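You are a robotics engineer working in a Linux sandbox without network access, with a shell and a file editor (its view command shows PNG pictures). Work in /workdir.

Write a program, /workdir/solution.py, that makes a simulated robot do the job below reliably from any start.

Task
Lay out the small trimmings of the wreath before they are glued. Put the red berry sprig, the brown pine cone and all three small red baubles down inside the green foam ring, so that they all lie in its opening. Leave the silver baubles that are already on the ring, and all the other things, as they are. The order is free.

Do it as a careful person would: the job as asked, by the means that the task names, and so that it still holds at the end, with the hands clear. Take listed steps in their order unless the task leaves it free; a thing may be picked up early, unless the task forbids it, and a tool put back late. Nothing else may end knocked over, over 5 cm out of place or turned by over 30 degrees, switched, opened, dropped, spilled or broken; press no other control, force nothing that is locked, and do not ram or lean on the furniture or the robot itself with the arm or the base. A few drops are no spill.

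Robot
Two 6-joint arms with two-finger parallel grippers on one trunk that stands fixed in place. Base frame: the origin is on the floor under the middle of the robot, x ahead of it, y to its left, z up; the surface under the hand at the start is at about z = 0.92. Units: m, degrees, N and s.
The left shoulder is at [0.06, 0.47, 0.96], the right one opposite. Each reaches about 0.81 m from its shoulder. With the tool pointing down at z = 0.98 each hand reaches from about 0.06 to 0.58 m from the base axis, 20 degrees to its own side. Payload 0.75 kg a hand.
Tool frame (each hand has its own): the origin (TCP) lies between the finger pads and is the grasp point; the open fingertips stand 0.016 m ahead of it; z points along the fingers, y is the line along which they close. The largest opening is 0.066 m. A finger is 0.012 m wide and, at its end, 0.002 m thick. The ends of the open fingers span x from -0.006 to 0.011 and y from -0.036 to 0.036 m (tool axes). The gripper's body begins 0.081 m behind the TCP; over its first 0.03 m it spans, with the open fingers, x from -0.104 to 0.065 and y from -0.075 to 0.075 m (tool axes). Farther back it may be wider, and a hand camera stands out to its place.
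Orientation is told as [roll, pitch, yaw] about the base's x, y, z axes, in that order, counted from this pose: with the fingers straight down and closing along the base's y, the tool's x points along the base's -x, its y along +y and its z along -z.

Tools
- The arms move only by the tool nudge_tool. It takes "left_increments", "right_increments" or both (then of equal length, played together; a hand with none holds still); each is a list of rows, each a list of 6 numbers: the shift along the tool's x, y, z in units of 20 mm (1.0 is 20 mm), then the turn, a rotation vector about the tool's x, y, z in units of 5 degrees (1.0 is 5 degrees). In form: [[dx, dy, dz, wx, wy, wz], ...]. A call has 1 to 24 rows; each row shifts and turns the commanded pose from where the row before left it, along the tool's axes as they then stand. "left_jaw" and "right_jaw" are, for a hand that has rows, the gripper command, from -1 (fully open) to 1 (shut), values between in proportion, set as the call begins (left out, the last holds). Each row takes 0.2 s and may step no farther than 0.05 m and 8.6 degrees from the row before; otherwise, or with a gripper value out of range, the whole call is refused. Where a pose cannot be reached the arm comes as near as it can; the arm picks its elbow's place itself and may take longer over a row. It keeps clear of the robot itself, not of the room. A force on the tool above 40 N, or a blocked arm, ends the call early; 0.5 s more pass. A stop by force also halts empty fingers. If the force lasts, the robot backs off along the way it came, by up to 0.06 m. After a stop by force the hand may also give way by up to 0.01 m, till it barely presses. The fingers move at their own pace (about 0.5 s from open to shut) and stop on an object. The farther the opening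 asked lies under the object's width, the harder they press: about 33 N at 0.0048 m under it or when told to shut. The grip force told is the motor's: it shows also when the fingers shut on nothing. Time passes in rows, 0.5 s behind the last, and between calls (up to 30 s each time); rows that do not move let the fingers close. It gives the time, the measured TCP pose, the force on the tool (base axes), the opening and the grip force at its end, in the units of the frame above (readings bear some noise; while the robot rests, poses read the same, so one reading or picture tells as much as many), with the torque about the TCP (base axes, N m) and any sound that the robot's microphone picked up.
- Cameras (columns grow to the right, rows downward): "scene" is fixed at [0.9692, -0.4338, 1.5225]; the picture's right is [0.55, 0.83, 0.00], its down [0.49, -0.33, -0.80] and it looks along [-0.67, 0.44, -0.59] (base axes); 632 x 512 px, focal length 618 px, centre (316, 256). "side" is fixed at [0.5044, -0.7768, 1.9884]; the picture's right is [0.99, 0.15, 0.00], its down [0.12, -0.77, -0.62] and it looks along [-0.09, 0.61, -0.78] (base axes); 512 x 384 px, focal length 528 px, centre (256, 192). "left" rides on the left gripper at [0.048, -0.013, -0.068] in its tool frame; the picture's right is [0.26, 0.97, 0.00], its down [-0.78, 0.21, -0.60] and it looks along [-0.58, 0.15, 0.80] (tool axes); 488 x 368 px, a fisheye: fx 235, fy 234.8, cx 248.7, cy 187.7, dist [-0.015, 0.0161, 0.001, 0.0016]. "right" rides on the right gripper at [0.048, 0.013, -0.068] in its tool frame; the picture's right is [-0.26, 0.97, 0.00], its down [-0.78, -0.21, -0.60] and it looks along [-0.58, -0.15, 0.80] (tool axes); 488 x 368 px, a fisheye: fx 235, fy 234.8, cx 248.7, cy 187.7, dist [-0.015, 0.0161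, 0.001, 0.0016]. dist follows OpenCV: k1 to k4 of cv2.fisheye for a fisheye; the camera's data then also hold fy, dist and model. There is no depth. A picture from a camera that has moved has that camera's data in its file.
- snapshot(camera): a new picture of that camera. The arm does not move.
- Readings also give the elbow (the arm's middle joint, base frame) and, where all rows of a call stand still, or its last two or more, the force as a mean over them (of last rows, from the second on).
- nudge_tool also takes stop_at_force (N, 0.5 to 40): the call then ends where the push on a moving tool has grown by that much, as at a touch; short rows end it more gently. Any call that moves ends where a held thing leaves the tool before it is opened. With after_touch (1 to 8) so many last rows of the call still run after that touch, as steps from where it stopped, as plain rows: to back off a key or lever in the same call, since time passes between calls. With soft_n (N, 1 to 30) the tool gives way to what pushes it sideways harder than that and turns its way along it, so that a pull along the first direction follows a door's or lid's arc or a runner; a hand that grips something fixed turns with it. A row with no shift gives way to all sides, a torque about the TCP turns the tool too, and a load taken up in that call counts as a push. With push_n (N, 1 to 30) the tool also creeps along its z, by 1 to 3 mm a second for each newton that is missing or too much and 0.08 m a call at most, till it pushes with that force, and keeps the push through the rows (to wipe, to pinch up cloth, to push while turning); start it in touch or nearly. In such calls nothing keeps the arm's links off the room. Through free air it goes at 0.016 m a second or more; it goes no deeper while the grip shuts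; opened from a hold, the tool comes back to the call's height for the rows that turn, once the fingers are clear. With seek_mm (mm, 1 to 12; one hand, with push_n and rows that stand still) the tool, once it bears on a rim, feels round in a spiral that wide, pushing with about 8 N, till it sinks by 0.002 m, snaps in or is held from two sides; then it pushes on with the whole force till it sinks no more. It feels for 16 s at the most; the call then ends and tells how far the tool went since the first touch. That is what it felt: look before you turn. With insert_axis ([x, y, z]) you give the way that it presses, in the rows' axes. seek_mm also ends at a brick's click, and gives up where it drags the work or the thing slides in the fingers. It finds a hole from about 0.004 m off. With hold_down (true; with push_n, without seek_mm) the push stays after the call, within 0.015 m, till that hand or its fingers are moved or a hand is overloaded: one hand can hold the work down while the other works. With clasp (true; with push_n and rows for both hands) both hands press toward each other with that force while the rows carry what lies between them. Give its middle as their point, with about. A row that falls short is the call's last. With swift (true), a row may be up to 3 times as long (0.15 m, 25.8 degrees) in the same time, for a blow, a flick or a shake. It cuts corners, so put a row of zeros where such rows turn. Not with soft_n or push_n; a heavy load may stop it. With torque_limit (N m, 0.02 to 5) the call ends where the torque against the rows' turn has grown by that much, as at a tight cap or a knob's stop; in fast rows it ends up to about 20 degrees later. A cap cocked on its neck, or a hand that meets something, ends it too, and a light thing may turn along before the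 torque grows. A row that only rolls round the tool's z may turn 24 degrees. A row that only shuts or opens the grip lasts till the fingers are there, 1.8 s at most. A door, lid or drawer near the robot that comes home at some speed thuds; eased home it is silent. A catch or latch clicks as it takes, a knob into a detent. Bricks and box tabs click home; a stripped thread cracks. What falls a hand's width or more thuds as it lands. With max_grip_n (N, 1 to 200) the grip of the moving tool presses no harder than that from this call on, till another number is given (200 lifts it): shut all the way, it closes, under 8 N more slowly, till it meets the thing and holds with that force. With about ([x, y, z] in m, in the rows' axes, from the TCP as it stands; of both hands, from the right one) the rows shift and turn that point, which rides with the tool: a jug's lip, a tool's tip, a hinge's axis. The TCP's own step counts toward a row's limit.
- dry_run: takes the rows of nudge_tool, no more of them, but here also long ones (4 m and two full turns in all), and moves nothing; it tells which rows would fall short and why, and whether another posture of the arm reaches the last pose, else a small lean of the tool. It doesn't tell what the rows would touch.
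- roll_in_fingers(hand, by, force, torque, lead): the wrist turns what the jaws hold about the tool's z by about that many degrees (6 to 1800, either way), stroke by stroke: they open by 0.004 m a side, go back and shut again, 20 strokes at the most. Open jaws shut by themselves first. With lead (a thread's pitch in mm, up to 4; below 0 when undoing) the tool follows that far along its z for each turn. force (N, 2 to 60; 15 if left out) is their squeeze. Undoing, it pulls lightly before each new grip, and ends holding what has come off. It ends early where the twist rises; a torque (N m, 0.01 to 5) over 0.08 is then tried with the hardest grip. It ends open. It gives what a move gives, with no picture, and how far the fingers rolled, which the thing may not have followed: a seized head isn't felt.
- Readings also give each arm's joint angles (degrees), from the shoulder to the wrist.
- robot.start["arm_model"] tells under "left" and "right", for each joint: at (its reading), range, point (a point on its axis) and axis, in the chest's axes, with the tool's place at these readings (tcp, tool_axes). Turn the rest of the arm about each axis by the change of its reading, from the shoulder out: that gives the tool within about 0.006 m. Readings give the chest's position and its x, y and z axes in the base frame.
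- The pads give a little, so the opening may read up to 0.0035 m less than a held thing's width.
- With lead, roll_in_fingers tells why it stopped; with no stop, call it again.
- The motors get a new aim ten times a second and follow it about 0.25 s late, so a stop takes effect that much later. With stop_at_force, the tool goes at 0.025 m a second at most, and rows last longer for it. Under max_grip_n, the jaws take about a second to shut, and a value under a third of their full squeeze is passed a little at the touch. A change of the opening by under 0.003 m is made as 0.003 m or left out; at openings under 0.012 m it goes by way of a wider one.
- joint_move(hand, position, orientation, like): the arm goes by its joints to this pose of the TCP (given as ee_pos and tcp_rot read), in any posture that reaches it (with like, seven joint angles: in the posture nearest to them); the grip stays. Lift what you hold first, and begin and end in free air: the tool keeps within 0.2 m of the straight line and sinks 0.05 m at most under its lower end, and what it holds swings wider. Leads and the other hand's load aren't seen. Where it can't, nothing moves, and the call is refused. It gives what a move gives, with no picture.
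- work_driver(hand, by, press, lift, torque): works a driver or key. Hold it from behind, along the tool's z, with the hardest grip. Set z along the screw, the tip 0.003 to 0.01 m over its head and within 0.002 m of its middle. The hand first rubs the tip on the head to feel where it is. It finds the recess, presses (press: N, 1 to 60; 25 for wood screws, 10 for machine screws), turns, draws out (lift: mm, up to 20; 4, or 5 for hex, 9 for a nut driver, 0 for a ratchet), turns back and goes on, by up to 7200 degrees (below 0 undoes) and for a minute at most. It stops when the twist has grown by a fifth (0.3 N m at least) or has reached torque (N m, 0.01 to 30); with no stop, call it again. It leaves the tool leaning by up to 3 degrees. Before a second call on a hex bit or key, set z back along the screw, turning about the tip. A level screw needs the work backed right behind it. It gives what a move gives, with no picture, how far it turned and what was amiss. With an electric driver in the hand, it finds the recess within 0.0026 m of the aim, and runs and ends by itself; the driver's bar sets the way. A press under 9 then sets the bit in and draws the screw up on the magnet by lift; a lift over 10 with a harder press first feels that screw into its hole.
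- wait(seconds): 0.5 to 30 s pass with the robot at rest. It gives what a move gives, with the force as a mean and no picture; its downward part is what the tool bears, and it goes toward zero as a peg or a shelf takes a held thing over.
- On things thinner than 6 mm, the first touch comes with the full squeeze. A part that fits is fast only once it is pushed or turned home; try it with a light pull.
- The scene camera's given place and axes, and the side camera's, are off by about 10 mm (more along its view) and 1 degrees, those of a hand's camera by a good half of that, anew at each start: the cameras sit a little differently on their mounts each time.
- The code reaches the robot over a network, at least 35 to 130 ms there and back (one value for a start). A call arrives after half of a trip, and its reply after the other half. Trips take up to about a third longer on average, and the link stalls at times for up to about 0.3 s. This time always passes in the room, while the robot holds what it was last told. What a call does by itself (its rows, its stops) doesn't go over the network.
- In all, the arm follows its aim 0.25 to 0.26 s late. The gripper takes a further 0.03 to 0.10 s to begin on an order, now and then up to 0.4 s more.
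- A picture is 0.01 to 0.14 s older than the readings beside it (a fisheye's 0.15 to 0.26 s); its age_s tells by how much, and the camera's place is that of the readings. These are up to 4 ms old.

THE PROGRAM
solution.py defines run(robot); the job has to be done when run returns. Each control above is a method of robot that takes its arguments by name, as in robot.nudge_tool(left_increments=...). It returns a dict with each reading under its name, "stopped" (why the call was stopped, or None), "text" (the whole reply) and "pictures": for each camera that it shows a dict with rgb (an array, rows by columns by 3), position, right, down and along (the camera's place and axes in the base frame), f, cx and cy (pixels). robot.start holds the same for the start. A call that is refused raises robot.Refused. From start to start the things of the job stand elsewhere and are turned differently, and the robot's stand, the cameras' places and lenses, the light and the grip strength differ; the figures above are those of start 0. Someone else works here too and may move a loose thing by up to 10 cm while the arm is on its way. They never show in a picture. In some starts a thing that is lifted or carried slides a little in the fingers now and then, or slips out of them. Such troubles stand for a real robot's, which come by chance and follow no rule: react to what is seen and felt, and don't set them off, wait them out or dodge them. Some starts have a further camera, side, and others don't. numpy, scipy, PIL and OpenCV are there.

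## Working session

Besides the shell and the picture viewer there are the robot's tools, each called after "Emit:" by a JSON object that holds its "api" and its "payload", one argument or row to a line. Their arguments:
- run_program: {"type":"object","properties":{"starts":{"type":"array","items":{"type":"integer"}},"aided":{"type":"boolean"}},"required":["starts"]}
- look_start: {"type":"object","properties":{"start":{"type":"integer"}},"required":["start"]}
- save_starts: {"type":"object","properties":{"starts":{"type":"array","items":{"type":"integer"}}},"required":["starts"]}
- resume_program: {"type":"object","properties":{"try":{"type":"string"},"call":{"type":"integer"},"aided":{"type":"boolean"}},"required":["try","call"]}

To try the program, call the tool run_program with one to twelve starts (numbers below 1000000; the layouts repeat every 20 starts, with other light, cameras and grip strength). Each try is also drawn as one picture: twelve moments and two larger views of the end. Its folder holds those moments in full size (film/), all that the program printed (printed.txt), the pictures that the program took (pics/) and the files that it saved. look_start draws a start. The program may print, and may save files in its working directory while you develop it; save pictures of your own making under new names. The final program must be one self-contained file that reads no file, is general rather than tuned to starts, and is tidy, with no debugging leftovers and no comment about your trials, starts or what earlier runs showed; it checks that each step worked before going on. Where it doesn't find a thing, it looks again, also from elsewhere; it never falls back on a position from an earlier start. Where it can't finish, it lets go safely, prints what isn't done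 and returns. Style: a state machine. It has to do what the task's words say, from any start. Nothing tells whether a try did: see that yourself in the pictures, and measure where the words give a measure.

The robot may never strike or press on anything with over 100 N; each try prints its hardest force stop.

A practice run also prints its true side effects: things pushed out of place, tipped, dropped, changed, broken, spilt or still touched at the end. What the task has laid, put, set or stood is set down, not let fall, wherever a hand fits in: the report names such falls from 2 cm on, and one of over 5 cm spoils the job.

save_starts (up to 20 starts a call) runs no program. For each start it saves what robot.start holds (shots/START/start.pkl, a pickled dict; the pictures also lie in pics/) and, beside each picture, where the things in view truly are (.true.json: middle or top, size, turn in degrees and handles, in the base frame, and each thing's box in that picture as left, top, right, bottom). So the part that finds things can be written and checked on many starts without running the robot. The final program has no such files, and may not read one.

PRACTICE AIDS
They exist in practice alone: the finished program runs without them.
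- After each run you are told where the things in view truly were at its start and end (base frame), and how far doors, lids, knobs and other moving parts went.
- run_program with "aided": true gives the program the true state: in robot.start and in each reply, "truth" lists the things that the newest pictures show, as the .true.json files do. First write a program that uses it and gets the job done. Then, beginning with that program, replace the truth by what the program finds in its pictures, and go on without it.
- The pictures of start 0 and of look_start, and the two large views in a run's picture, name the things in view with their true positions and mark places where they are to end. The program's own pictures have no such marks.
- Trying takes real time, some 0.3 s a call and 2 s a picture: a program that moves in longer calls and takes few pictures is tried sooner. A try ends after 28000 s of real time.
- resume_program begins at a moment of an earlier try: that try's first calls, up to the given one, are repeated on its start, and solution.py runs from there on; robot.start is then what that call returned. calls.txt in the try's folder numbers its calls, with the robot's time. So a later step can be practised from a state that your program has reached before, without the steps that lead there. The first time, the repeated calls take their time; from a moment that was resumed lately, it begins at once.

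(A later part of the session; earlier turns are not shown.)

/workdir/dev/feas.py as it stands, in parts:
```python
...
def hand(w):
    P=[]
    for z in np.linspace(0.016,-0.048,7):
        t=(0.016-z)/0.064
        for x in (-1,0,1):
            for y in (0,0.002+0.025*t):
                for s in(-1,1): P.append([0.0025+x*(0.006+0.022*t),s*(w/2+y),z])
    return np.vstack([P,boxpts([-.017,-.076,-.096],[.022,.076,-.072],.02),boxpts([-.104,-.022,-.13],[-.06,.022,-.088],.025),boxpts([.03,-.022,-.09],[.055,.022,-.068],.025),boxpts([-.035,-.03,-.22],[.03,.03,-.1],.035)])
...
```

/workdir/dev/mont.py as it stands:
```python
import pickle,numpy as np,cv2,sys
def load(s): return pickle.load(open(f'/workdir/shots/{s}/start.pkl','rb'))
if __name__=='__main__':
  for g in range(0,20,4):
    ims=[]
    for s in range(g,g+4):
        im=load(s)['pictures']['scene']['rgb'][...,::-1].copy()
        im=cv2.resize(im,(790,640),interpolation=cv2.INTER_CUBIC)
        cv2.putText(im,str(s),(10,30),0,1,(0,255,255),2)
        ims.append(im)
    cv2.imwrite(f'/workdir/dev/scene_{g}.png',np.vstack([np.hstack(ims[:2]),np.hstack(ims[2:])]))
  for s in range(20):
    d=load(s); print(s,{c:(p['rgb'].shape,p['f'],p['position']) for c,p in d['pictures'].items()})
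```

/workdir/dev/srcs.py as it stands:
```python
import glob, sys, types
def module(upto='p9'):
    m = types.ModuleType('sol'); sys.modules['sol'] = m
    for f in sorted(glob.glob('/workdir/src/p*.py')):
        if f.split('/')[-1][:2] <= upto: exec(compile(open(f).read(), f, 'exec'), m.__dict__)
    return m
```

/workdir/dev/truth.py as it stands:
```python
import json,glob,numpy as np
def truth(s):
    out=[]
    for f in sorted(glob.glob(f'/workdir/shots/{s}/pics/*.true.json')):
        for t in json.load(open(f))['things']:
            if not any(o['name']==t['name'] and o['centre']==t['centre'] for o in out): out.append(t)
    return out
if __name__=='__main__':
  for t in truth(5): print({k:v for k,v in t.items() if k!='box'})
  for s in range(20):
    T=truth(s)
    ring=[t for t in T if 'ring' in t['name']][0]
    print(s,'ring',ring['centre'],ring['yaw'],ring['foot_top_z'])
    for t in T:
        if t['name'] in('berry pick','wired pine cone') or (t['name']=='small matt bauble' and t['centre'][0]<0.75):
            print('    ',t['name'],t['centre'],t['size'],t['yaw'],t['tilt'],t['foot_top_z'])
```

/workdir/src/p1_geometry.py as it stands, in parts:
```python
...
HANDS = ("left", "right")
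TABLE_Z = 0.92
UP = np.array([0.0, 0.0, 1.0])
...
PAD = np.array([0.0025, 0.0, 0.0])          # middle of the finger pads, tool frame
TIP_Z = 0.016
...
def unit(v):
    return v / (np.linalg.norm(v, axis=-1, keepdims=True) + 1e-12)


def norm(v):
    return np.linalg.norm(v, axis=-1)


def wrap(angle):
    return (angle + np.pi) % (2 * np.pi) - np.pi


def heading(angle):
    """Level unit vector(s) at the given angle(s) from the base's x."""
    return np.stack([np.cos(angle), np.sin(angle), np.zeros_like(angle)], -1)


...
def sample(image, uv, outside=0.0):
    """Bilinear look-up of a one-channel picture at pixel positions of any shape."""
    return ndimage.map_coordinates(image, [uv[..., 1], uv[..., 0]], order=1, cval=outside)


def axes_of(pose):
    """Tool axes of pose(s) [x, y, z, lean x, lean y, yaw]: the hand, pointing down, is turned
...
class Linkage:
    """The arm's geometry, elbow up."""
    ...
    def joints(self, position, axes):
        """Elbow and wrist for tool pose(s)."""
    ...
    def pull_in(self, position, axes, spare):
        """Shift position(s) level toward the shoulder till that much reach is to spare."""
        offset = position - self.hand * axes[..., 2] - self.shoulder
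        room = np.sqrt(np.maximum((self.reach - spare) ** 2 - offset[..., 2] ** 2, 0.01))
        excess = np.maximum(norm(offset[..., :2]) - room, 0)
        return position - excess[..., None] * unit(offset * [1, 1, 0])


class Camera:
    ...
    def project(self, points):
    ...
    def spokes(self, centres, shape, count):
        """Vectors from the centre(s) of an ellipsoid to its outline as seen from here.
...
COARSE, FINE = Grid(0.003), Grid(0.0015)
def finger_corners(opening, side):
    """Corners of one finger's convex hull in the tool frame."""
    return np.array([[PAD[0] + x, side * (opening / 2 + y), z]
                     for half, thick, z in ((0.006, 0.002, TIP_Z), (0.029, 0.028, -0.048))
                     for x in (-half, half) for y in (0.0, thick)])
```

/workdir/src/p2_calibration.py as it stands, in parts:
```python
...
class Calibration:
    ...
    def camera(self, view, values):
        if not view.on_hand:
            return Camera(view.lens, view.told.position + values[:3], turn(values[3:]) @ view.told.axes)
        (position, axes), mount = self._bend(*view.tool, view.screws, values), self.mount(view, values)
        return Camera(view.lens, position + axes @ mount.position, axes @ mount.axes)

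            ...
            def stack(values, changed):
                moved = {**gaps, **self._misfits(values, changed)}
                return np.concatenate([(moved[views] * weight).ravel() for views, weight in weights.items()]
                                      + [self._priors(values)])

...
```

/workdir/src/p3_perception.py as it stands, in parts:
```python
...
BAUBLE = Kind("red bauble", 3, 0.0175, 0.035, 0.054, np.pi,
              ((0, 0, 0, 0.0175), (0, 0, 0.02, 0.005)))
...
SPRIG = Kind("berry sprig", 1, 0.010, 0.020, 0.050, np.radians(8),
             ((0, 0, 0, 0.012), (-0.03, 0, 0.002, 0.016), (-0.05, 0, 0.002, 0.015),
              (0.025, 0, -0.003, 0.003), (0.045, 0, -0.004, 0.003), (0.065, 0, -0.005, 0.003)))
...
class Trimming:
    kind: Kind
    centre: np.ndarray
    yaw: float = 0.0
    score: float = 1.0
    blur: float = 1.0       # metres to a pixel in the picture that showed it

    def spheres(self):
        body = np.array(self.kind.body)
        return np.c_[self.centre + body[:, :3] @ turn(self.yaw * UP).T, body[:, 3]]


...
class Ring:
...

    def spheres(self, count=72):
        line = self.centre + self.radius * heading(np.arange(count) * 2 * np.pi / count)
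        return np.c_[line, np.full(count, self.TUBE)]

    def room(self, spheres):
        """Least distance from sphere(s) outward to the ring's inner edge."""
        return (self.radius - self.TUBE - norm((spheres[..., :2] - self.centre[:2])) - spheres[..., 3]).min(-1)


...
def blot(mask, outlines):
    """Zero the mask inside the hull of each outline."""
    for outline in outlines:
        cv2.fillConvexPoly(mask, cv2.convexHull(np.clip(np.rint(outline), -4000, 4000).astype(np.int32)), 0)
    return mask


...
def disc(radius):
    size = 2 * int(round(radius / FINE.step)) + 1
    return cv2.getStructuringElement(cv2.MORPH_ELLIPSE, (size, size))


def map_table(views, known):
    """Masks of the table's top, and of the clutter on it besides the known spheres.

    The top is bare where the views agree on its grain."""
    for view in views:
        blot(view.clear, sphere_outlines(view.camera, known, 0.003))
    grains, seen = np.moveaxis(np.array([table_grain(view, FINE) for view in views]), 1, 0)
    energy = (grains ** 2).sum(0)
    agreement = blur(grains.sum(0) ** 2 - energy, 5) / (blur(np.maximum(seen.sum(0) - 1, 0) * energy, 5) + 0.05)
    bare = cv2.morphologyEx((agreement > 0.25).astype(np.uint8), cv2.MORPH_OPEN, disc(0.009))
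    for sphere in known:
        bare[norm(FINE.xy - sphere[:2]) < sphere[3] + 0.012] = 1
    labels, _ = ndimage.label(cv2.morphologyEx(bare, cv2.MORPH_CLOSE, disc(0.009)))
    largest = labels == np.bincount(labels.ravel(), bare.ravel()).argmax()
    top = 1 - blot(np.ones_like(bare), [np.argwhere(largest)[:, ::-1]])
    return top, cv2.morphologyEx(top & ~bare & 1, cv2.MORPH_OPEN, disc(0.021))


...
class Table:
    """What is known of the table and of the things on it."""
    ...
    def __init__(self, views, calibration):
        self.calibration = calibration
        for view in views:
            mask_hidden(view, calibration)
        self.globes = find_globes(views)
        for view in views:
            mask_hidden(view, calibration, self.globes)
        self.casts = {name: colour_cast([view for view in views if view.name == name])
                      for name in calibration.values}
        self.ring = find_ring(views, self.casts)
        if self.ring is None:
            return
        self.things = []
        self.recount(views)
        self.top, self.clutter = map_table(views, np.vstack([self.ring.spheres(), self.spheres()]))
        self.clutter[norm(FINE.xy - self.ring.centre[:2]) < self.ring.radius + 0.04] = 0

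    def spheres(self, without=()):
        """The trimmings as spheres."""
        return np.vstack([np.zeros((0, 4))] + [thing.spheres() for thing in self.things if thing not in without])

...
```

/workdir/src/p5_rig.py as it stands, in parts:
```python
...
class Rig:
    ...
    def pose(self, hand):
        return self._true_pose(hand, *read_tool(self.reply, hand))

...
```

View /workdir/dev/a.png

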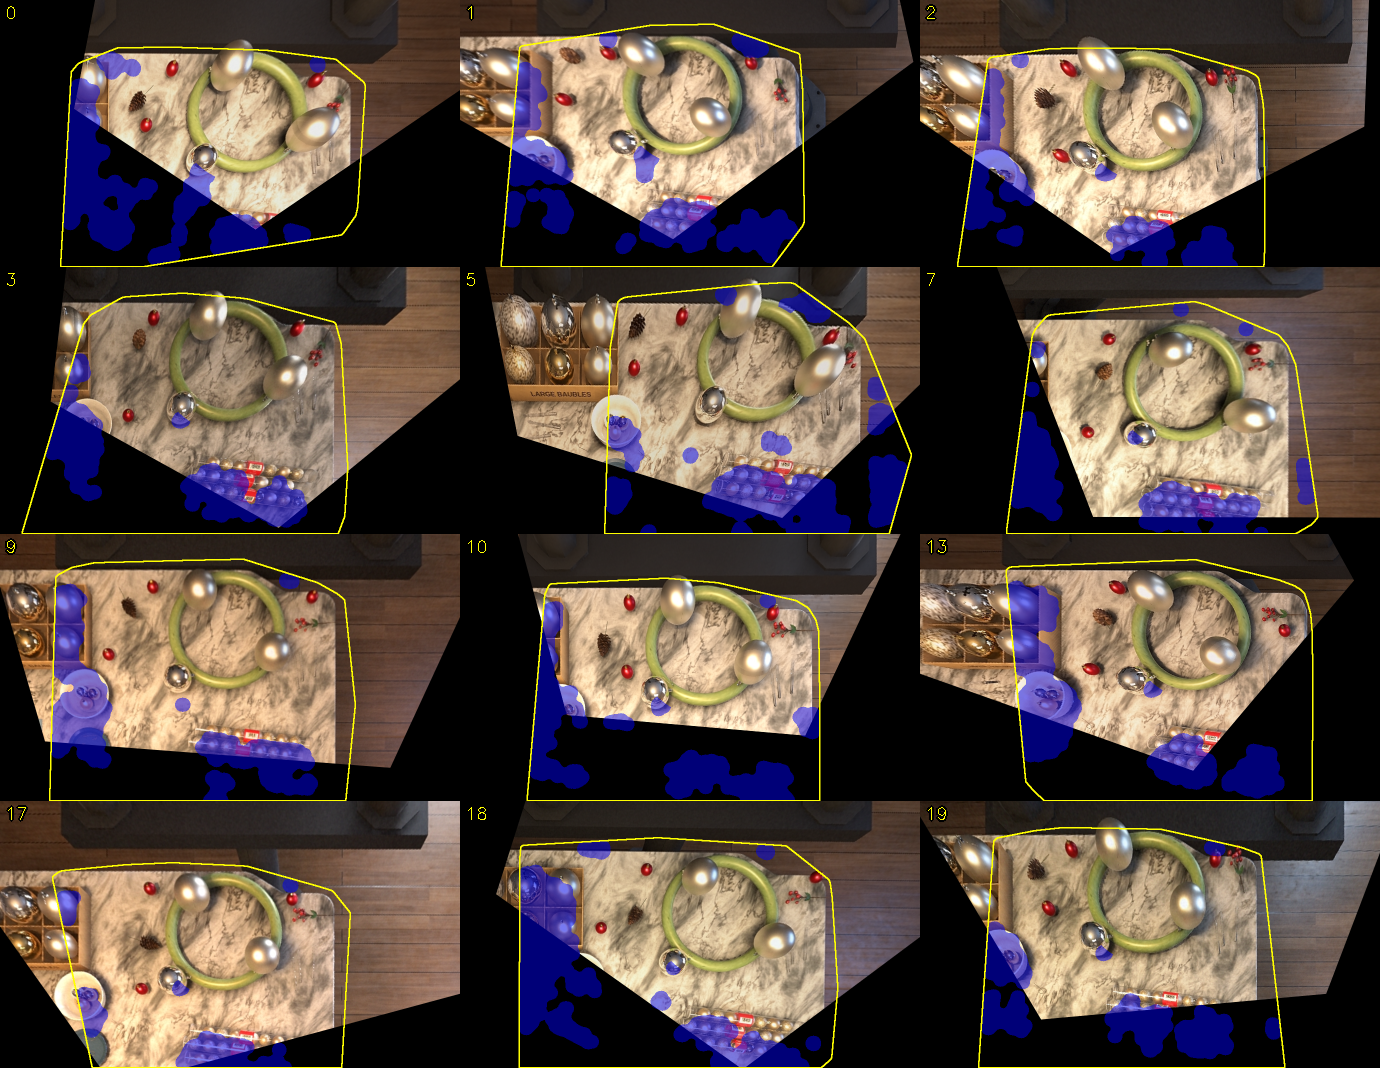

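```bash
cd /workdir && python3 - <<'EOF'
p='src/p3_perception.py'; s=open(p).read()
s=s.replace('''    top = 1 - blot(np.ones_like(bare), [np.argwhere(largest)[:, ::-1]])
''','''    top = cv2.erode(1 - blot(np.ones_like(bare), [np.argwhere(largest)[:, ::-1]]), disc(0.018))
''')
a=s.index("        self.top, self.clutter = map_table"); b=s.index("    def spheres(self, without")
s=s[:a]+'''        self.fixtures = np.vstack([self.ring.spheres(), self.globes])
        self.top, clutter = map_table(views, np.vstack([self.fixtures, self.spheres()]))
        clutter[norm(FINE.xy - self.ring.centre[:2]) < self.ring.radius + 0.04] = 0
        for globe in self.globes[norm(self.globes[:, :2] - self.ring.centre[:2]) > self.ring.radius + 0.1]:
            clutter[norm(FINE.xy - globe[:2]) < globe[3] + 0.016] = 1       # the box that holds it
        cells = FINE.xy[::8, ::8][cv2.erode(clutter, disc(0.009))[::8, ::8] > 0]
        self.clutter = np.c_[cells, np.tile([TABLE_Z + self.CLUTTER_HEIGHT - 0.012, 0.012], (len(cells), 1))]

'''+s[b:]
s=s.replace("def spheres(self, count=72):","def spheres(self, count=60):")
s+='''
    def shows(self, view, thing):
        """Whether the view would show the thing plainly if it lay where it was last seen."""
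        uv = view.camera.project(thing.centre + view.camera.spokes(thing.centre, 0.022 * np.eye(3), 12))
        return view.on_hand and norm(thing.centre - view.camera.position) < 0.35 and sample(view.clear, uv).min() > 0.99

    def update(self, view):
        """Follow the trimmings in a new picture; returns those that it shows."""
        sightings, seen = self.sightings(view), []
        for reach, least in ((0.02, 0.0), (0.13, 0.7)):
            for thing in self.things:
                near = [other for other in sightings if other.kind is thing.kind and other.score > least
                        and norm(other.centre - thing.centre) < reach]
                if thing not in seen and near and (reach < 0.03 or self.shows(view, thing)):
                    other = max(near, key=lambda other: other.score)
                    sightings.remove(other)
                    seen.append(thing)
                    if other.blur < 1.5 * thing.blur or norm(other.centre - thing.centre) > 0.01:
                        thing.centre, thing.yaw, thing.blur = other.centre, other.yaw, other.blur
        self.things = [thing for thing in self.things if thing in seen or not self.shows(view, thing)]
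        return seen
'''
open(p,'w').write(s)
EOF
cat > src/p4_planner.py <<'EOF'


# ---------------------------------------------------------------------------- planning

HAND_BOXES = np.array([[[-0.020, -0.076, -0.100], [0.025, 0.076, -0.070]],      # finger rail
                       [[0.025, -0.030, -0.095], [0.057, 0.030, -0.066]],       # camera
                       [[-0.104, -0.030, -0.135], [0.065, 0.030, -0.081]],      # body
                       [[-0.036, -0.036, -0.235], [0.036, 0.036, -0.081]]])     # wrist
ARM_RADIUS = 0.038
SPARE_REACH = 0.010
TIP_CLEARANCE = 0.003
RELEASE_GAP = 0.012
YAWS = np.radians(np.arange(0, 360, 15))
GRIPS = np.radians([(0, 0)] + [(tilt, spin) for tilt in (11, 19, 26, 32, 38, 44)
                               for spin in (0, 15, -15, 30, -30, 60, -60, 90, -90, 180)
                               if abs(np.sin(np.radians(tilt)) * np.sin(np.radians(spin))) < 0.23])


def box_distance(a, b, c):
    """Signed distance to a box from the signed distances to its three pairs of faces."""
    outside = np.sqrt(np.maximum(a, 0) ** 2 + np.maximum(b, 0) ** 2 + np.maximum(c, 0) ** 2)
    return outside + np.minimum(np.maximum(np.maximum(a, b), c), 0)


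def hand_gap(positions, axes, opening, spheres, boxes=HAND_BOXES):
    """Least distance between the spheres and the hand at each of its poses."""
    local = (spheres[:, :3] - positions[:, None]).astype(np.float32) @ axes.astype(np.float32)
    x, y, z = np.moveaxis(local, -1, 0).copy()
    depth, across = np.clip(TIP_Z - z, 0, 0.064), np.abs(y) - float(opening) / 2
    gaps = box_distance(0.94 * (np.abs(x - float(PAD[0])) - 0.006 - 0.36 * depth),
                        np.maximum(-across, 0.93 * (across - 0.002 - 0.41 * depth)),
                        np.maximum(z - TIP_Z, -0.072 - z))
    for low, high in boxes.tolist() if len(boxes) else ():
        gaps = np.minimum(gaps, box_distance(*(np.maximum(a - value, value - b)
                                               for value, a, b in zip((x, y, z), low, high))))
    return (gaps - spheres[:, 3]).min(1, initial=1.0)


def arm_gap(link, positions, axes, spheres):
    elbow, wrist = link.joints(positions, axes)
    gaps = []
    for end in (wrist, link.shoulder):
        way, offset = (end - elbow)[:, None], spheres[:, :3] - elbow[:, None]
        share = np.clip((offset * way).sum(-1) / (way ** 2).sum(-1), 0, 1)
        gaps.append(norm(offset - share[..., None] * way) - spheres[:, 3] - ARM_RADIUS)
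    return np.minimum(*gaps).min(1, initial=1.0)


def sphere_gap(bodies, spheres):
    """Least distance between the spheres and each body, itself a set of spheres."""
    gaps = norm(bodies[..., None, :3] - spheres[:, :3]) - bodies[..., None, 3] - spheres[:, 3]
    return gaps.min((-2, -1), initial=1.0)


def near(spheres, positions, distance):
    """The spheres that come within that level distance of any of the positions."""
    cells = np.unique(np.round(positions[:, :2] / 0.02), axis=0) * 0.02
    return spheres[norm(spheres[:, None, :2] - cells).min(1, initial=1.0) < distance + spheres[:, 3] + 0.015]


def tightness(gap, ample=0.03):
    """The cost of a gap: none when ample, 1 at a touch, and steeply more beyond."""
    return np.maximum(1 - gap / ample, 0) ** 2 + 300 * np.maximum(0.003 - gap, 0)


def holding_pose(link, kind, points, yaws, grips):
    """Poses that hold a thing of this kind at the points, with the fingertips off the table."""
    shape = np.broadcast_shapes(points.shape[:-1], np.shape(yaws), grips.shape[:-1])
    poses = np.zeros(shape + (6,))
    poses[..., 3:5] = grips[..., :1] * heading(yaws - grips[..., 1])[..., :2]
    poses[..., 5] = yaws
    axes = axes_of(poses)
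    tips = np.array([corner for side in (-1, 1) for corner in finger_corners(kind.opening, side)[:4]])
    position = points - axes @ PAD
    sunk = TABLE_Z + TIP_CLEARANCE - position[..., 2] - (axes[..., 2, :] @ tips.T).min(-1)
    poses[..., :3] = position + axes[..., 2] * (np.maximum(sunk, 0) / axes[..., 2, 2])[..., None]
    bearing = link.bearing(poses[..., :3] - link.hand * axes[..., 2])
    poses[..., 5] = bearing + wrap(yaws - bearing)
    return poses


def raised(link, poses, height):
    """The poses lifted, and drawn toward the shoulder where the reach asks for it."""
    position = link.pull_in(poses[..., :3] + np.multiply.outer(height, UP), axes_of(poses), SPARE_REACH)
    return np.concatenate([position, np.broadcast_to(poses[..., 3:], position.shape)], -1)


def backed(link, poses, distance):
    """The poses drawn back along the fingers."""
    axes = axes_of(poses)
    position = link.pull_in(poses[..., :3] - distance * axes[..., 2], axes, SPARE_REACH)
    return np.concatenate([position, poses[..., 3:]], -1)


def posture_cost(link, poses):
    """The cost of reaching far, leaning and rolling; infinite where the arm can't take the pose."""
    axes = axes_of(poses)
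    elbow, wrist = link.joints(poses[..., :3], axes)
    spare, roll = link.reach - norm(wrist - link.shoulder), np.abs(poses[..., 5] - link.bearing(wrist))
    bend = np.arccos(np.clip((unit(wrist - elbow) * axes[..., 2]).sum(-1), -1, 1))
    body_height = poses[..., 2] + np.minimum(*(axes[..., 2, :] @ [x, 0, -0.081] for x in (-0.104, 0.065))) - TABLE_Z
    cost = (0.25 * np.maximum(1 - spare / 0.04, 0) ** 2 + 0.15 * norm(poses[..., 3:5]) ** 2 + 0.01 * roll ** 2
            + 2.5 * axes[..., 2, 1] ** 2 + tightness(body_height))
    possible = (spare > SPARE_REACH) & (spare < 0.4) & (roll < np.radians(140)) & (bend < np.radians(118))
    return np.where(possible, cost, np.inf)


def lie(kind, points, yaws):
    """The spheres of things of this kind at the points."""
    body = np.array(kind.body)
    centres = points[..., None, :] + body[:, :1] * heading(yaws)[..., None, :] + body[:, 2:3] * UP
    return np.concatenate([centres, np.broadcast_to(body[:, 3:], centres.shape[:-1] + (1,))], -1)


@dataclass
class Move:
    """One hand takes a thing with a grip and sets it down at a point, turned to a yaw."""
    thing: Trimming
    hand: str
    grip: np.ndarray
    pick: np.ndarray
    place: np.ndarray
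    point: np.ndarray
    yaw: float
    cost: float


class Planner:
    """Chooses grips, places and paths that keep the hand clear of all that is on the table."""
    GOOD, RELAY_COST, HOPELESS = 0.75, 0.55, 3.0

    def __init__(self, links, table):
        self.links, self.table, self.ring_costs = links, table, {}
        self.random = np.random.default_rng(0)
        cells = FINE.xy[::8, ::8].reshape(-1, 2)
        from_ring = norm(cells - table.ring.centre[:2])
        self.ring_cells = cells[from_ring < table.ring.radius - 0.045]
        cells = FINE.xy[::12, ::12][cv2.erode(table.top, disc(0.03))[::12, ::12] > 0]
        shared = np.max([norm(cells - link.shoulder[:2]) - link.reach for link in links.values()], 0) < 0.11
        self.relay_cells = cells[shared & (norm(cells - table.ring.centre[:2]) > table.ring.radius + 0.05)]

    def pose_cost(self, hand, poses, opening, others, backing=False):
        """The cost of coming down to these poses and of leaving them."""
        link, table, flat = self.links[hand], self.table, poses.reshape(-1, 6)
        cost = posture_cost(link, flat)
        live = np.flatnonzero(cost < 1.0)
        cost[cost >= 1.0] = np.inf
        gaps, rough = np.ones(len(live)), np.ones(len(live))
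        axes = axes_of(flat[live])
        low = near(np.vstack([table.ring.spheres(), others]), flat[live], 0.12)
        clutter = near(table.clutter, flat[live], 0.07)
        ways = [(raised, height) for height in (0.0, 0.025, 0.05, 0.08)]
        for way, distance in ways + [(backed, distance) for distance in (0.025, 0.05, 0.08) if backing]:
            positions = way(link, flat[live], distance)[:, :3]
            gaps = np.minimum(gaps, hand_gap(positions, axes, opening, table.globes))
            if distance < (0.06 if way is backed else 0.01):
                gaps = np.minimum(gaps, arm_gap(link, positions, axes, table.globes))
                gaps = np.minimum(gaps, hand_gap(positions, axes, opening, low, HAND_BOXES[1:3]) + 0.003)
                rough = np.minimum(rough, hand_gap(positions, axes, opening, clutter, HAND_BOXES[1:3]))
        cost[live] += tightness(gaps) + 0.3 * np.clip(1 - rough / 0.02, 0, 2)
        return cost.reshape(poses.shape[:-1])

    def picks(self, hand, thing, others):
        """The best pose and its cost for each grip and each way round: shapes (grips, 2, ...)."""
        kind = thing.kind
        twists = np.linspace(-kind.twist, kind.twist, 25 if kind is BAUBLE else 7)
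        yaws = thing.yaw + np.array([[0], [np.pi]]) + twists
        poses = holding_pose(self.links[hand], kind, thing.centre, yaws, GRIPS[:, None, None])
        cost = self.pose_cost(hand, poses, kind.opening, others, backing=True)
        if kind is not BAUBLE:
            cost += 0.2 * (twists / kind.twist) ** 2
        if kind is SPRIG:
            cost += 25 * axes_of(poses)[..., 2, 1] ** 2
        best = cost.argmin(-1)[..., None]
        return np.take_along_axis(poses, best[..., None], 2)[:, :, 0], np.take_along_axis(cost, best, 2)[:, :, 0]

    def spots(self, hand, kind, cells, opening, others, backing=False):
        """Poses and costs for a thing at the cells: shapes (cells, yaws, grips, ...)."""
        points = np.c_[cells, np.full(len(cells), TABLE_Z + kind.height)]
        poses = holding_pose(self.links[hand], kind, points[:, None, None], YAWS[:, None], GRIPS)
        bodies = lie(kind, points[:, None], YAWS)
        fit = tightness(sphere_gap(bodies, np.vstack([self.table.fixtures, others])), 0.025)
        fit += tightness(sphere_gap(bodies + [0, 0, 0.04, 0], self.table.globes), 0.015)
        fit = np.stack([fit, np.roll(fit, len(YAWS) // 2, 1)], -1)
        return points, poses, self.pose_cost(hand, poses, opening, others, backing)[..., None] + fit[:, :, None]

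    def ring_spots(self, hand, kind):
        if (hand, kind) not in self.ring_costs:
            self.ring_costs[hand, kind] = self.spots(hand, kind, self.ring_cells, kind.width + RELEASE_GAP,
                                                     np.zeros((0, 4)))
        return self.ring_costs[hand, kind]

    def moves(self, hand, thing, picks, spots, count=500):
        """The cheapest moves, one for each spot and yaw."""
        (pick_poses, pick_costs), (points, poses, costs) = picks, spots
        total = np.moveaxis(costs + pick_costs, -1, 2)
        best = total.min(-1)
        order = np.argsort(best + 0.05 * self.random.random(best.shape), axis=None)[:count]
        moves = []
        for cell, yaw, way in zip(*np.unravel_index(order, best.shape)):
            grip = total[cell, yaw, way].argmin()
            if best[cell, yaw, way] < self.HOPELESS and (way == 0 or thing.kind is not BAUBLE):
                moves.append(Move(thing, hand, GRIPS[grip], pick_poses[grip, way], poses[cell, yaw, grip],
                                  points[cell], YAWS[yaw] + way * np.pi, best[cell, yaw, way]))
        return moves

    def relay(self, thing, giver, taker, others):
        """The best move that sets the thing down outside the ring for the taker's next grip."""
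        kind = thing.kind
        onward = self.ring_spots(taker, kind)[2].min((0, 1))
        taking = (self.spots(taker, kind, self.relay_cells, kind.opening, others, True)[2] + onward).min(2)
        taking = np.minimum(taking[..., 0], np.roll(taking[..., 1], len(YAWS) // 2, 1))
        if kind is BAUBLE:
            taking[:] = taking.min(1, keepdims=True)
        points, poses, costs = self.spots(giver, kind, self.relay_cells, kind.width + RELEASE_GAP, others)
        taking += tightness(sphere_gap(lie(kind, points[:, None], YAWS), self.table.clutter), 0.025)
        costs += np.stack([taking, np.roll(taking, len(YAWS) // 2, 1)], -1)[:, :, None]
        return self.moves(giver, thing, self.picks(giver, thing, others), (points, poses, costs), 2)

    @staticmethod
    def crowding(kind, places, axes, bodies, laid):
        """The cost of setting things down among those already laid."""
        gaps = hand_gap(places[:, :3], axes, kind.width + RELEASE_GAP, laid, HAND_BOXES[1:2])
        return tightness(gaps, 0.02) + tightness(sphere_gap(bodies, laid), 0.02)

    def next_move(self, outside):
        """The first move of the best layout found for the things outside the ring, or None."""
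        laid, jobs, relays = self.table.spheres(without=outside), [], []
        for thing in outside:
            others = self.table.spheres(without=[thing])
            moves = [move for hand in HANDS for move in
                     self.moves(hand, thing, self.picks(hand, thing, others), self.ring_spots(hand, thing.kind))]
            direct = np.inf
            if moves:
                places = np.array([move.place for move in moves])
                job = (thing.kind, places, axes_of(places),
                       lie(thing.kind, np.array([move.point for move in moves]), np.array([move.yaw for move in moves])))
                costs = np.array([move.cost for move in moves])
                direct = (costs + self.crowding(*job, laid)).min()
            ways = [] if direct < self.GOOD or not len(self.relay_cells) else [
                move for hands in (HANDS, HANDS[::-1]) for move in self.relay(thing, *hands, others)]
            ways = [move for move in ways if move.cost + self.RELAY_COST * (1 + 2 * thing.relays) < 2 * direct - self.GOOD]
            print('   ', thing.kind.name, thing.centre[:2].round(2), 'direct %.2f' % direct, [(m.hand, round(float(m.cost), 2)) for m in ways][:1])
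            if ways:
                relays.append(min(ways, key=lambda move: move.cost))
            elif direct < self.HOPELESS:
                jobs.append((moves, costs, job))
        if not jobs:
            return min(relays, key=lambda move: move.cost, default=None)
        best_total, best_move = np.inf, None
        for _ in range(30 * len(jobs) - 29):
            total, spheres, first = 0.0, laid, None
            for index in self.random.permutation(len(jobs)):
                moves, costs, job = jobs[index]
                costs = costs + self.crowding(*job, spheres)
                choice = (costs + job[1][:, :2] @ self.random.normal(0, 2, 2)).argmin()
                total += costs[choice] + costs[choice] ** 2
                spheres, first = np.vstack([spheres, job[3][choice]]), first or moves[choice]
            if total < best_total:
                best_total, best_move = total, first
        return best_move
EOF
sed -i 's/    blur: float = 1.0       # metres to a pixel in the picture that showed it/&\n    relays: int = 0/' src/p3_perception.py
cd dev; cat > plan.py <<'EOF'
import pickle,time,sys,numpy as np,cv2
from srcs import module
from truth import truth
from mont import load
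S=module('p4')
def table(s):
    T=truth(s); t=S.Table.__new__(S.Table); rc=np.array([x for x in T if 'ring' in x['name']][0]['centre'])
    t.ring=S.Ring(rc,.1565); o=np.r_[rc[:2],0,0]
    t.globes=o+np.array([[96,121,1000,48],[-85,-77,985,48],[150,-143,959,39],[-57,-459,972,48],[52,-459,964,40],[55,-571,962,40]])/1000
    t.fixtures=np.vstack([t.ring.spheres(),t.globes]); xy=S.FINE.xy-rc[:2]
    t.top=((xy[...,0]>-.165)&(xy[...,1]<.32)).astype(np.uint8)
    cl=((np.abs(xy[...,0])<.11)&(xy[...,1]<-.41))|(S.norm(xy-[.198,-.408])<.07)|((xy[...,0]>.28)&(xy[...,1]>-.1))
    cells=S.FINE.xy[::8,::8][cv2.erode(cl.astype(np.uint8),S.disc(.009))[::8,::8]>0]; t.clutter=np.c_[cells,np.tile([.96,.012],(len(cells),1))]
    t.things=[]
    for x in T:
        c=np.array(x['centre']); y=np.radians(x.get('yaw',0))
        if x['name']=='small matt bauble' and c[2]<.945 and c[0]<.73: k=S.BAUBLE;d=0
        elif x['name']=='wired pine cone' and c[1]>-.45: k=S.CONE;d=-.013
        elif x['name']=='berry pick' and c[1]>0: k=S.SPRIG;d=-.005
        else: continue
        c=c+d*S.heading(y); c[2]=.92+k.height; t.things.append(S.Trimming(k,c,y))
    return t
def sim(s):
    st=load(s); links={h:S.Linkage(st,h) for h in S.HANDS}; t=table(s); P=S.Planner(links,t); out=[]; t0=time.time()
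    for it in range(10):
        outside=[x for x in t.things if t.ring.room(x.spheres())<-.005]
        if not outside: break
        m=P.next_move(outside)
        if m is None: out.append('STUCK %s'%[x.kind.name for x in outside]); break
        oth=t.spheres(without=[m.thing]); k=m.thing.kind; allo=np.vstack([t.fixtures,oth])
        g=lambda p,op:min(S.hand_gap(S.raised(links[m.hand],p[None],h)[:,:3],S.axes_of(p[None]),op,allo)[0] for h in(0,.02,.04,.06))*1000
        rel=S.norm(m.point[:2]-t.ring.centre[:2])>.15
        out.append('%s%s%s t%.0f/%.0f c%.2f g%.0f,%.0f'%(m.hand[0].upper(),k.name[0],'*' if rel else '',*np.degrees(m.grip),m.cost,g(m.pick,k.opening),g(m.place,k.width+S.RELEASE_GAP)))
        m.thing.centre,m.thing.yaw=m.point,m.yaw; m.thing.relays+=1
    print(s,'%.0fs'%(time.time()-t0),' | '.join(out),flush=True); return t
if __name__=='__main__':
    for s in map(int,sys.argv[1:]): sim(s)
EOF
export OMP_NUM_THREADS=1; python3 plan.py 17 > /tmp/c1 & python3 plan.py 13; wait; cat /tmp/c1
```

```text
    berry sprig [0.39 0.37] direct 0.67 []
    pine cone [ 0.41 -0.15] direct 0.76 []
    red bauble [ 0.32 -0.11] direct 0.20 []
    red bauble [0.44 0.38] direct 0.00 []
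    red bauble [ 0.56 -0.18] direct 0.59 []
    berry sprig [0.39 0.37] direct 0.67 []
    pine cone [ 0.41 -0.15] direct 0.98 []
    red bauble [ 0.32 -0.11] direct 0.20 []
    red bauble [0.44 0.38] direct 0.00 []
    berry sprig [0.39 0.37] direct 0.67 []
    pine cone [ 0.41 -0.15] direct 0.98 [('right', 0.14)]
    red bauble [0.44 0.38] direct 0.02 []
    pine cone [ 0.41 -0.15] direct 0.98 [('right', 0.14)]
    red bauble [0.44 0.38] direct 0.04 []
    pine cone [ 0.41 -0.15] direct 1.18 [('right', 0.14)]
    pine cone [ 0.31 -0.14] direct 1.19 []
13 14s Rr t44/0 c0.67 g33,9 | Lr t32/0 c0.23 g21,26 | Lb t32/0 c0.67 g6,21 | Lr t11/0 c0.05 g61,24 | Rp* t0/0 c0.14 g55,40 | Rp t38/-15 c1.00 g47,4
    berry sprig [0.49 0.22] direct 0.14 []
    pine cone [ 0.58 -0.26] direct 0.42 []
    red bauble [ 0.42 -0.26] direct 0.41 []
    red bauble [0.45 0.16] direct 0.20 []
    red bauble [ 0.72 -0.28] direct 0.46 []
    berry sprig [0.49 0.22] direct 0.17 []
    pine cone [ 0.58 -0.26] direct 0.47 []
    red bauble [0.45 0.16] direct 0.21 []
    red bauble [ 0.72 -0.28] direct 0.52 []
    berry sprig [0.49 0.22] direct 0.17 []
    pine cone [ 0.58 -0.26] direct 0.59 []
    red bauble [0.45 0.16] direct 0.21 []
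    pine cone [ 0.58 -0.26] direct 0.59 []
    red bauble [0.45 0.16] direct 0.43 []
    pine cone [ 0.58 -0.26] direct 0.59 []
17 4s Rr t44/0 c0.42 g51,16 | Rr t44/0 c0.54 g25,17 | Lb t32/0 c0.16 g36,18 | Lr t26/15 c0.26 g33,12 | Rp t32/0 c0.47 g25,11
```

```bash
cd /workdir && python3 - <<'EOF'
p='src/p4_planner.py'; s=open(p).read()
a=s.index('@dataclass\nclass Move'); b=s.index('class Planner')
s=s[:a]+'''@dataclass
class Move:
    """One hand takes a thing at the pick pose and sets it down at a point, turned to a yaw."""
    thing: Trimming
    hand: str
    grip: int
    way: int                # 1 where the thing's x points against the hand's yaw
    pick: np.ndarray
    place: np.ndarray
    point: np.ndarray
    yaw: float
    cost: float
    before: "Move" = None   # the other hand's move that first brings the thing within reach


'''+s[b:]
a=s.index('    def moves(self, hand')
s=s[:a]+'''    def moves(self, hand, thing, picks, spots, count=400):
        """The cheapest moves, one for each spot and yaw."""
        (pick_poses, pick_costs), (points, poses, costs) = picks, spots
        total = np.moveaxis(costs + pick_costs, -1, 2)[:, :, :1 if thing.kind is BAUBLE else 2]
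        best, grips = total.min(-1), total.argmin(-1)
        order = np.argsort(best + 0.2 * self.random.random(best.shape), axis=None)[:count]
        return [Move(thing, hand, grip, way, pick_poses[grip, way], poses[cell, yaw, grip], points[cell],
                     YAWS[yaw] + way * np.pi, best[cell, yaw, way])
                for cell, yaw, way, grip in zip(*np.unravel_index(order, best.shape), grips.ravel()[order])
                if best[cell, yaw, way] < self.HOPELESS]

    def relayed_moves(self, thing, giver, taker, picks, others):
        """The taker's moves into the ring, each after the giver's move to a spot that both reach."""
        kind = thing.kind
        points, poses, costs = self.spots(giver, kind, self.relay_cells, kind.width + RELEASE_GAP, others)
        costs += tightness(sphere_gap(lie(kind, points[:, None], YAWS), self.table.clutter), 0.025)[..., None, None]
        handovers = self.moves(giver, thing, picks, (points, poses, costs))
        if not handovers:
            return []
        taking = self.spots(taker, kind, self.relay_cells, kind.opening, others, backing=True)[2]
        if kind is BAUBLE:
            taking[:] = taking.min(1, keepdims=True)
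        both = []
        for move in handovers:
            cell, yaw = norm(points - move.point).argmin(), int(round(move.yaw / YAWS[1]))
            both.append(move.cost + np.stack([taking[cell, (yaw + way * len(YAWS) // 2) % len(YAWS), :, way]
                                              for way in (0, 1)], -1))
        costs, best = np.min(both, 0) + self.RELAY_COST * (1 + 3 * thing.relays), np.argmin(both, 0)
        moves = self.moves(taker, thing, (picks[0], costs), self.ring_spots(taker, kind))
        for move in moves:
            move.before = handovers[best[move.grip, move.way]]
        return moves

    def options(self, thing, outside):
        """The thing's moves into the ring, and how much easier they get once its neighbours are gone."""
        others, laid = self.table.spheres(without=[thing]), self.table.spheres(without=outside)
        picks = {hand: self.picks(hand, thing, others) for hand in HANDS}
        options = Options([move for hand in HANDS
                           for move in self.moves(hand, thing, picks[hand], self.ring_spots(hand, thing.kind))])
        if options.costs(laid).min(initial=np.inf) > self.RELAY_COST and len(self.relay_cells):
            giver, taker = sorted(HANDS, key=lambda hand: picks[hand][1].min())
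            options = Options(options.moves + self.relayed_moves(thing, giver, taker, picks[giver], others))
        if options.moves:
            best = options.moves[options.costs(laid).argmin()]
            best = best.before or best
            options.relief = (picks[best.hand][1] - np.minimum(self.picks(best.hand, thing, laid)[1], 9))[best.grip, best.way]
        return options

    def next_move(self, outside):
        """The first move of the best layout found for the things outside the ring, or None."""
        jobs = [options for options in (self.options(thing, outside) for thing in outside) if options.moves]
        best_total, best_move = np.inf, None
        for _ in range(25 * len(jobs)):
            total, laid, first = 0.0, self.table.spheres(without=outside), None
            for index in self.random.permutation(len(jobs)):
                job = jobs[index]
                costs = job.costs(laid) - (job.relief if first else 0)
                choice = (costs + job.places[:, :2] @ self.random.normal(0, 1.5, 2)).argmin()
                total += costs[choice] + costs[choice] ** 2 + (0 if first else 3 * job.relief)
                laid, first = np.vstack([laid, job.bodies[choice]]), first or job.moves[choice]
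            if total < best_total and first.cost < self.HOPELESS:
                best_total, best_move = total, first
        return best_move and (best_move.before or best_move)

    def route(self, hand, start, goal, opening, load=None, lowest=TABLE_Z):
        """Poses that lead from above the start to above the goal, as low as is safe.

        The load is the thing in the hand, as spheres in the tool frame."""
        link, table, share = self.links[hand], self.table, np.linspace(0, 1, 17)[:, None]
        spheres = np.vstack([table.fixtures, table.spheres(), table.clutter])
        levels = np.arange(max(start[2], goal[2]) + 0.04, 1.17, 0.012) if lowest == TABLE_Z else np.arange(lowest, lowest + 0.06, 0.012)
        return None
'''
a=s.index('class Planner')
s=s[:a]+'''class Options:
    """All the moves that are open to one thing."""

    def __init__(self, moves):
        self.moves, self.relief = moves, 0.0
        if moves:
            self.kind = moves[0].thing.kind
            self.places, points, yaws, self.own_costs = (np.array([getattr(move, name) for move in moves])
                                                         for name in ("place", "point", "yaw", "cost"))
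            self.axes, self.bodies = axes_of(self.places), lie(self.kind, points, yaws)

    def costs(self, laid):
        """The moves' costs among the spheres of the things already laid."""
        if not self.moves:
            return np.zeros(0)
        gaps = hand_gap(self.places[:, :3], self.axes, self.kind.width + RELEASE_GAP, laid, HAND_BOXES[1:2])
        return self.own_costs + tightness(gaps, 0.022) + tightness(sphere_gap(self.bodies, laid), 0.02)


'''+s[a:]
s=s.replace("GOOD, RELAY_COST, HOPELESS = 0.75, 0.55, 3.0","RELAY_COST, HOPELESS = 0.4, 3.0")
open(p,'w').write(s)
EOF
cd dev; sed -i 's/np.degrees(m.grip)/np.degrees(S.GRIPS[m.grip])/; s/m.thing.relays+=1/m.thing.relays+=int(rel)/' plan.py
export OMP_NUM_THREADS=1; python3 plan.py 0 1 2 3 4 5 6 7 8 9 > /tmp/c1 & python3 plan.py 10 11 12 13 14 15 16 17 18 19 > /tmp/c2; wait; cat /tmp/c1 /tmp/c2
```

```text
0 5s Lb t19/0 c0.04 g43,29 | Rr t32/-15 c0.72 g47,6 | Lr t19/180 c0.09 g28,24 | Rr t44/0 c0.55 g15,22 | Rp t26/0 c0.50 g56,9
1 6s Rp t11/15 c0.08 g27,23 | Lb t19/0 c0.05 g25,29 | Rr t26/0 c0.10 g33,19 | Lr t11/30 c0.16 g34,19 | Rr t26/0 c0.10 g59,16
2 5s Rr t38/0 c0.19 g31,25 | Rr t32/0 c0.16 g35,27 | Rp t19/15 c0.29 g60,16 | Lr t11/-15 c0.13 g24,19 | Lb t26/0 c0.51 g54,14
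3 6s Rr t26/0 c0.11 g32,23 | Lb t19/0 c0.04 g36,20 | Rp t19/-15 c0.12 g27,26 | Rr t11/-15 c0.08 g48,20 | Lr t11/30 c0.17 g34,17
4 6s Rr t26/0 c0.10 g59,23 | Lb t19/0 c0.04 g46,20 | Lr t11/30 c0.18 g79,17 | Rp t26/0 c0.11 g30,28 | Rr t11/15 c0.09 g30,20
5 11s Rr* t11/180 c0.02 g34,29 | Rp* t11/180 c0.05 g32,52 | Lr t0/0 c0.01 g28,29 | Lp t38/0 c0.33 g28,24 | Lr t19/0 c0.08 g29,21 | Lb t19/180 c0.05 g66,25 | Lr t32/0 c0.12 g26,14
6 8s Lr t44/0 c0.48 g21,21 | Lb t19/0 c0.09 g30,23 | Rp t44/0 c0.48 g24,20 | Lr t11/15 c0.04 g27,26 | Rr t19/15 c0.39 g49,14
7 5s Rp t44/0 c0.74 g23,10 | Rr t32/0 c0.71 g60,5 | Lr t44/0 c0.95 g5,25 | Lb t19/0 c0.07 g36,20 | Lr t11/15 c0.06 g27,21
8 7s Lb t19/0 c0.08 g36,23 | Lr t19/0 c0.05 g32,21 | Rr t11/0 c0.12 g31,18 | Rp t19/0 c0.05 g36,20 | Rr t19/0 c0.21 g34,19
9 6s Rr t26/0 c0.10 g28,23 | Rr t11/15 c0.10 g28,22 | Rp t26/0 c0.08 g38,24 | Lb t19/0 c0.10 g21,20 | Lr t11/30 c0.16 g75,19
10 5s Rr t44/0 c0.35 g53,22 | Rp t38/-15 c0.63 g44,16 | Lb t26/180 c0.30 g35,18 | Lr t19/0 c0.07 g32,19 | Rr t26/-15 c0.39 g31,16
11 7s Lb t11/180 c0.08 g33,26 | Rr t19/0 c0.04 g48,28 | Rp t26/0 c0.17 g31,21 | Rr t19/-15 c0.18 g29,19 | Lr t19/0 c0.06 g32,19
12 5s Rr t44/0 c0.35 g57,22 | Lb t19/0 c0.04 g34,31 | Rp t26/0 c0.48 g30,9 | Lr t19/180 c0.09 g28,19 | Rr t32/-15 c0.74 g37,6
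13 12s Rr t44/0 c0.67 g33,9 | Rp t38/-15 c0.98 g34,4 | Lr t32/0 c0.23 g21,26 | Lr t11/180 c0.05 g32,22 | Lb t19/0 c0.09 g79,25
14 4s Rr t26/0 c0.54 g53,10 | Rp t32/0 c0.46 g28,11 | Lb t26/0 c0.21 g35,25 | Rr t26/15 c0.56 g39,10 | Lr t38/15 c0.35 g28,9
15 6s Lb t11/180 c0.07 g37,26 | Rr t11/15 c0.09 g30,22 | Lr t19/15 c0.08 g33,22 | Rp t19/0 c0.10 g36,20 | Rr t26/0 c0.17 g30,15
16 6s Rr t19/0 c0.04 g34,27 | Lr t0/0 c0.03 g32,27 | Lb t26/0 c0.20 g31,19 | Rp t26/0 c0.23 g20,18 | Rr t11/-15 c0.16 g31,16
17 4s Rr t44/0 c0.42 g51,16 | Rp t44/0 c0.53 g23,17 | Lb t32/0 c0.18 g36,19 | Rr t38/15 c0.76 g28,8 | Lr t26/15 c0.40 g33,11
18 6s Rp t44/0 c0.87 g17,10 | Lr t38/-15 c1.00 g8,24 | Rr t32/0 c0.72 g32,5 | Lr t0/0 c0.00 g31,27 | Lb t11/0 c0.11 g80,22
19 6s Lb t11/180 c0.08 g23,26 | Lr t19/0 c0.05 g32,21 | Rr t11/15 c0.09 g56,22 | Rr t19/0 c0.04 g27,22 | Rp t19/-15 c0.24 g46,16
```

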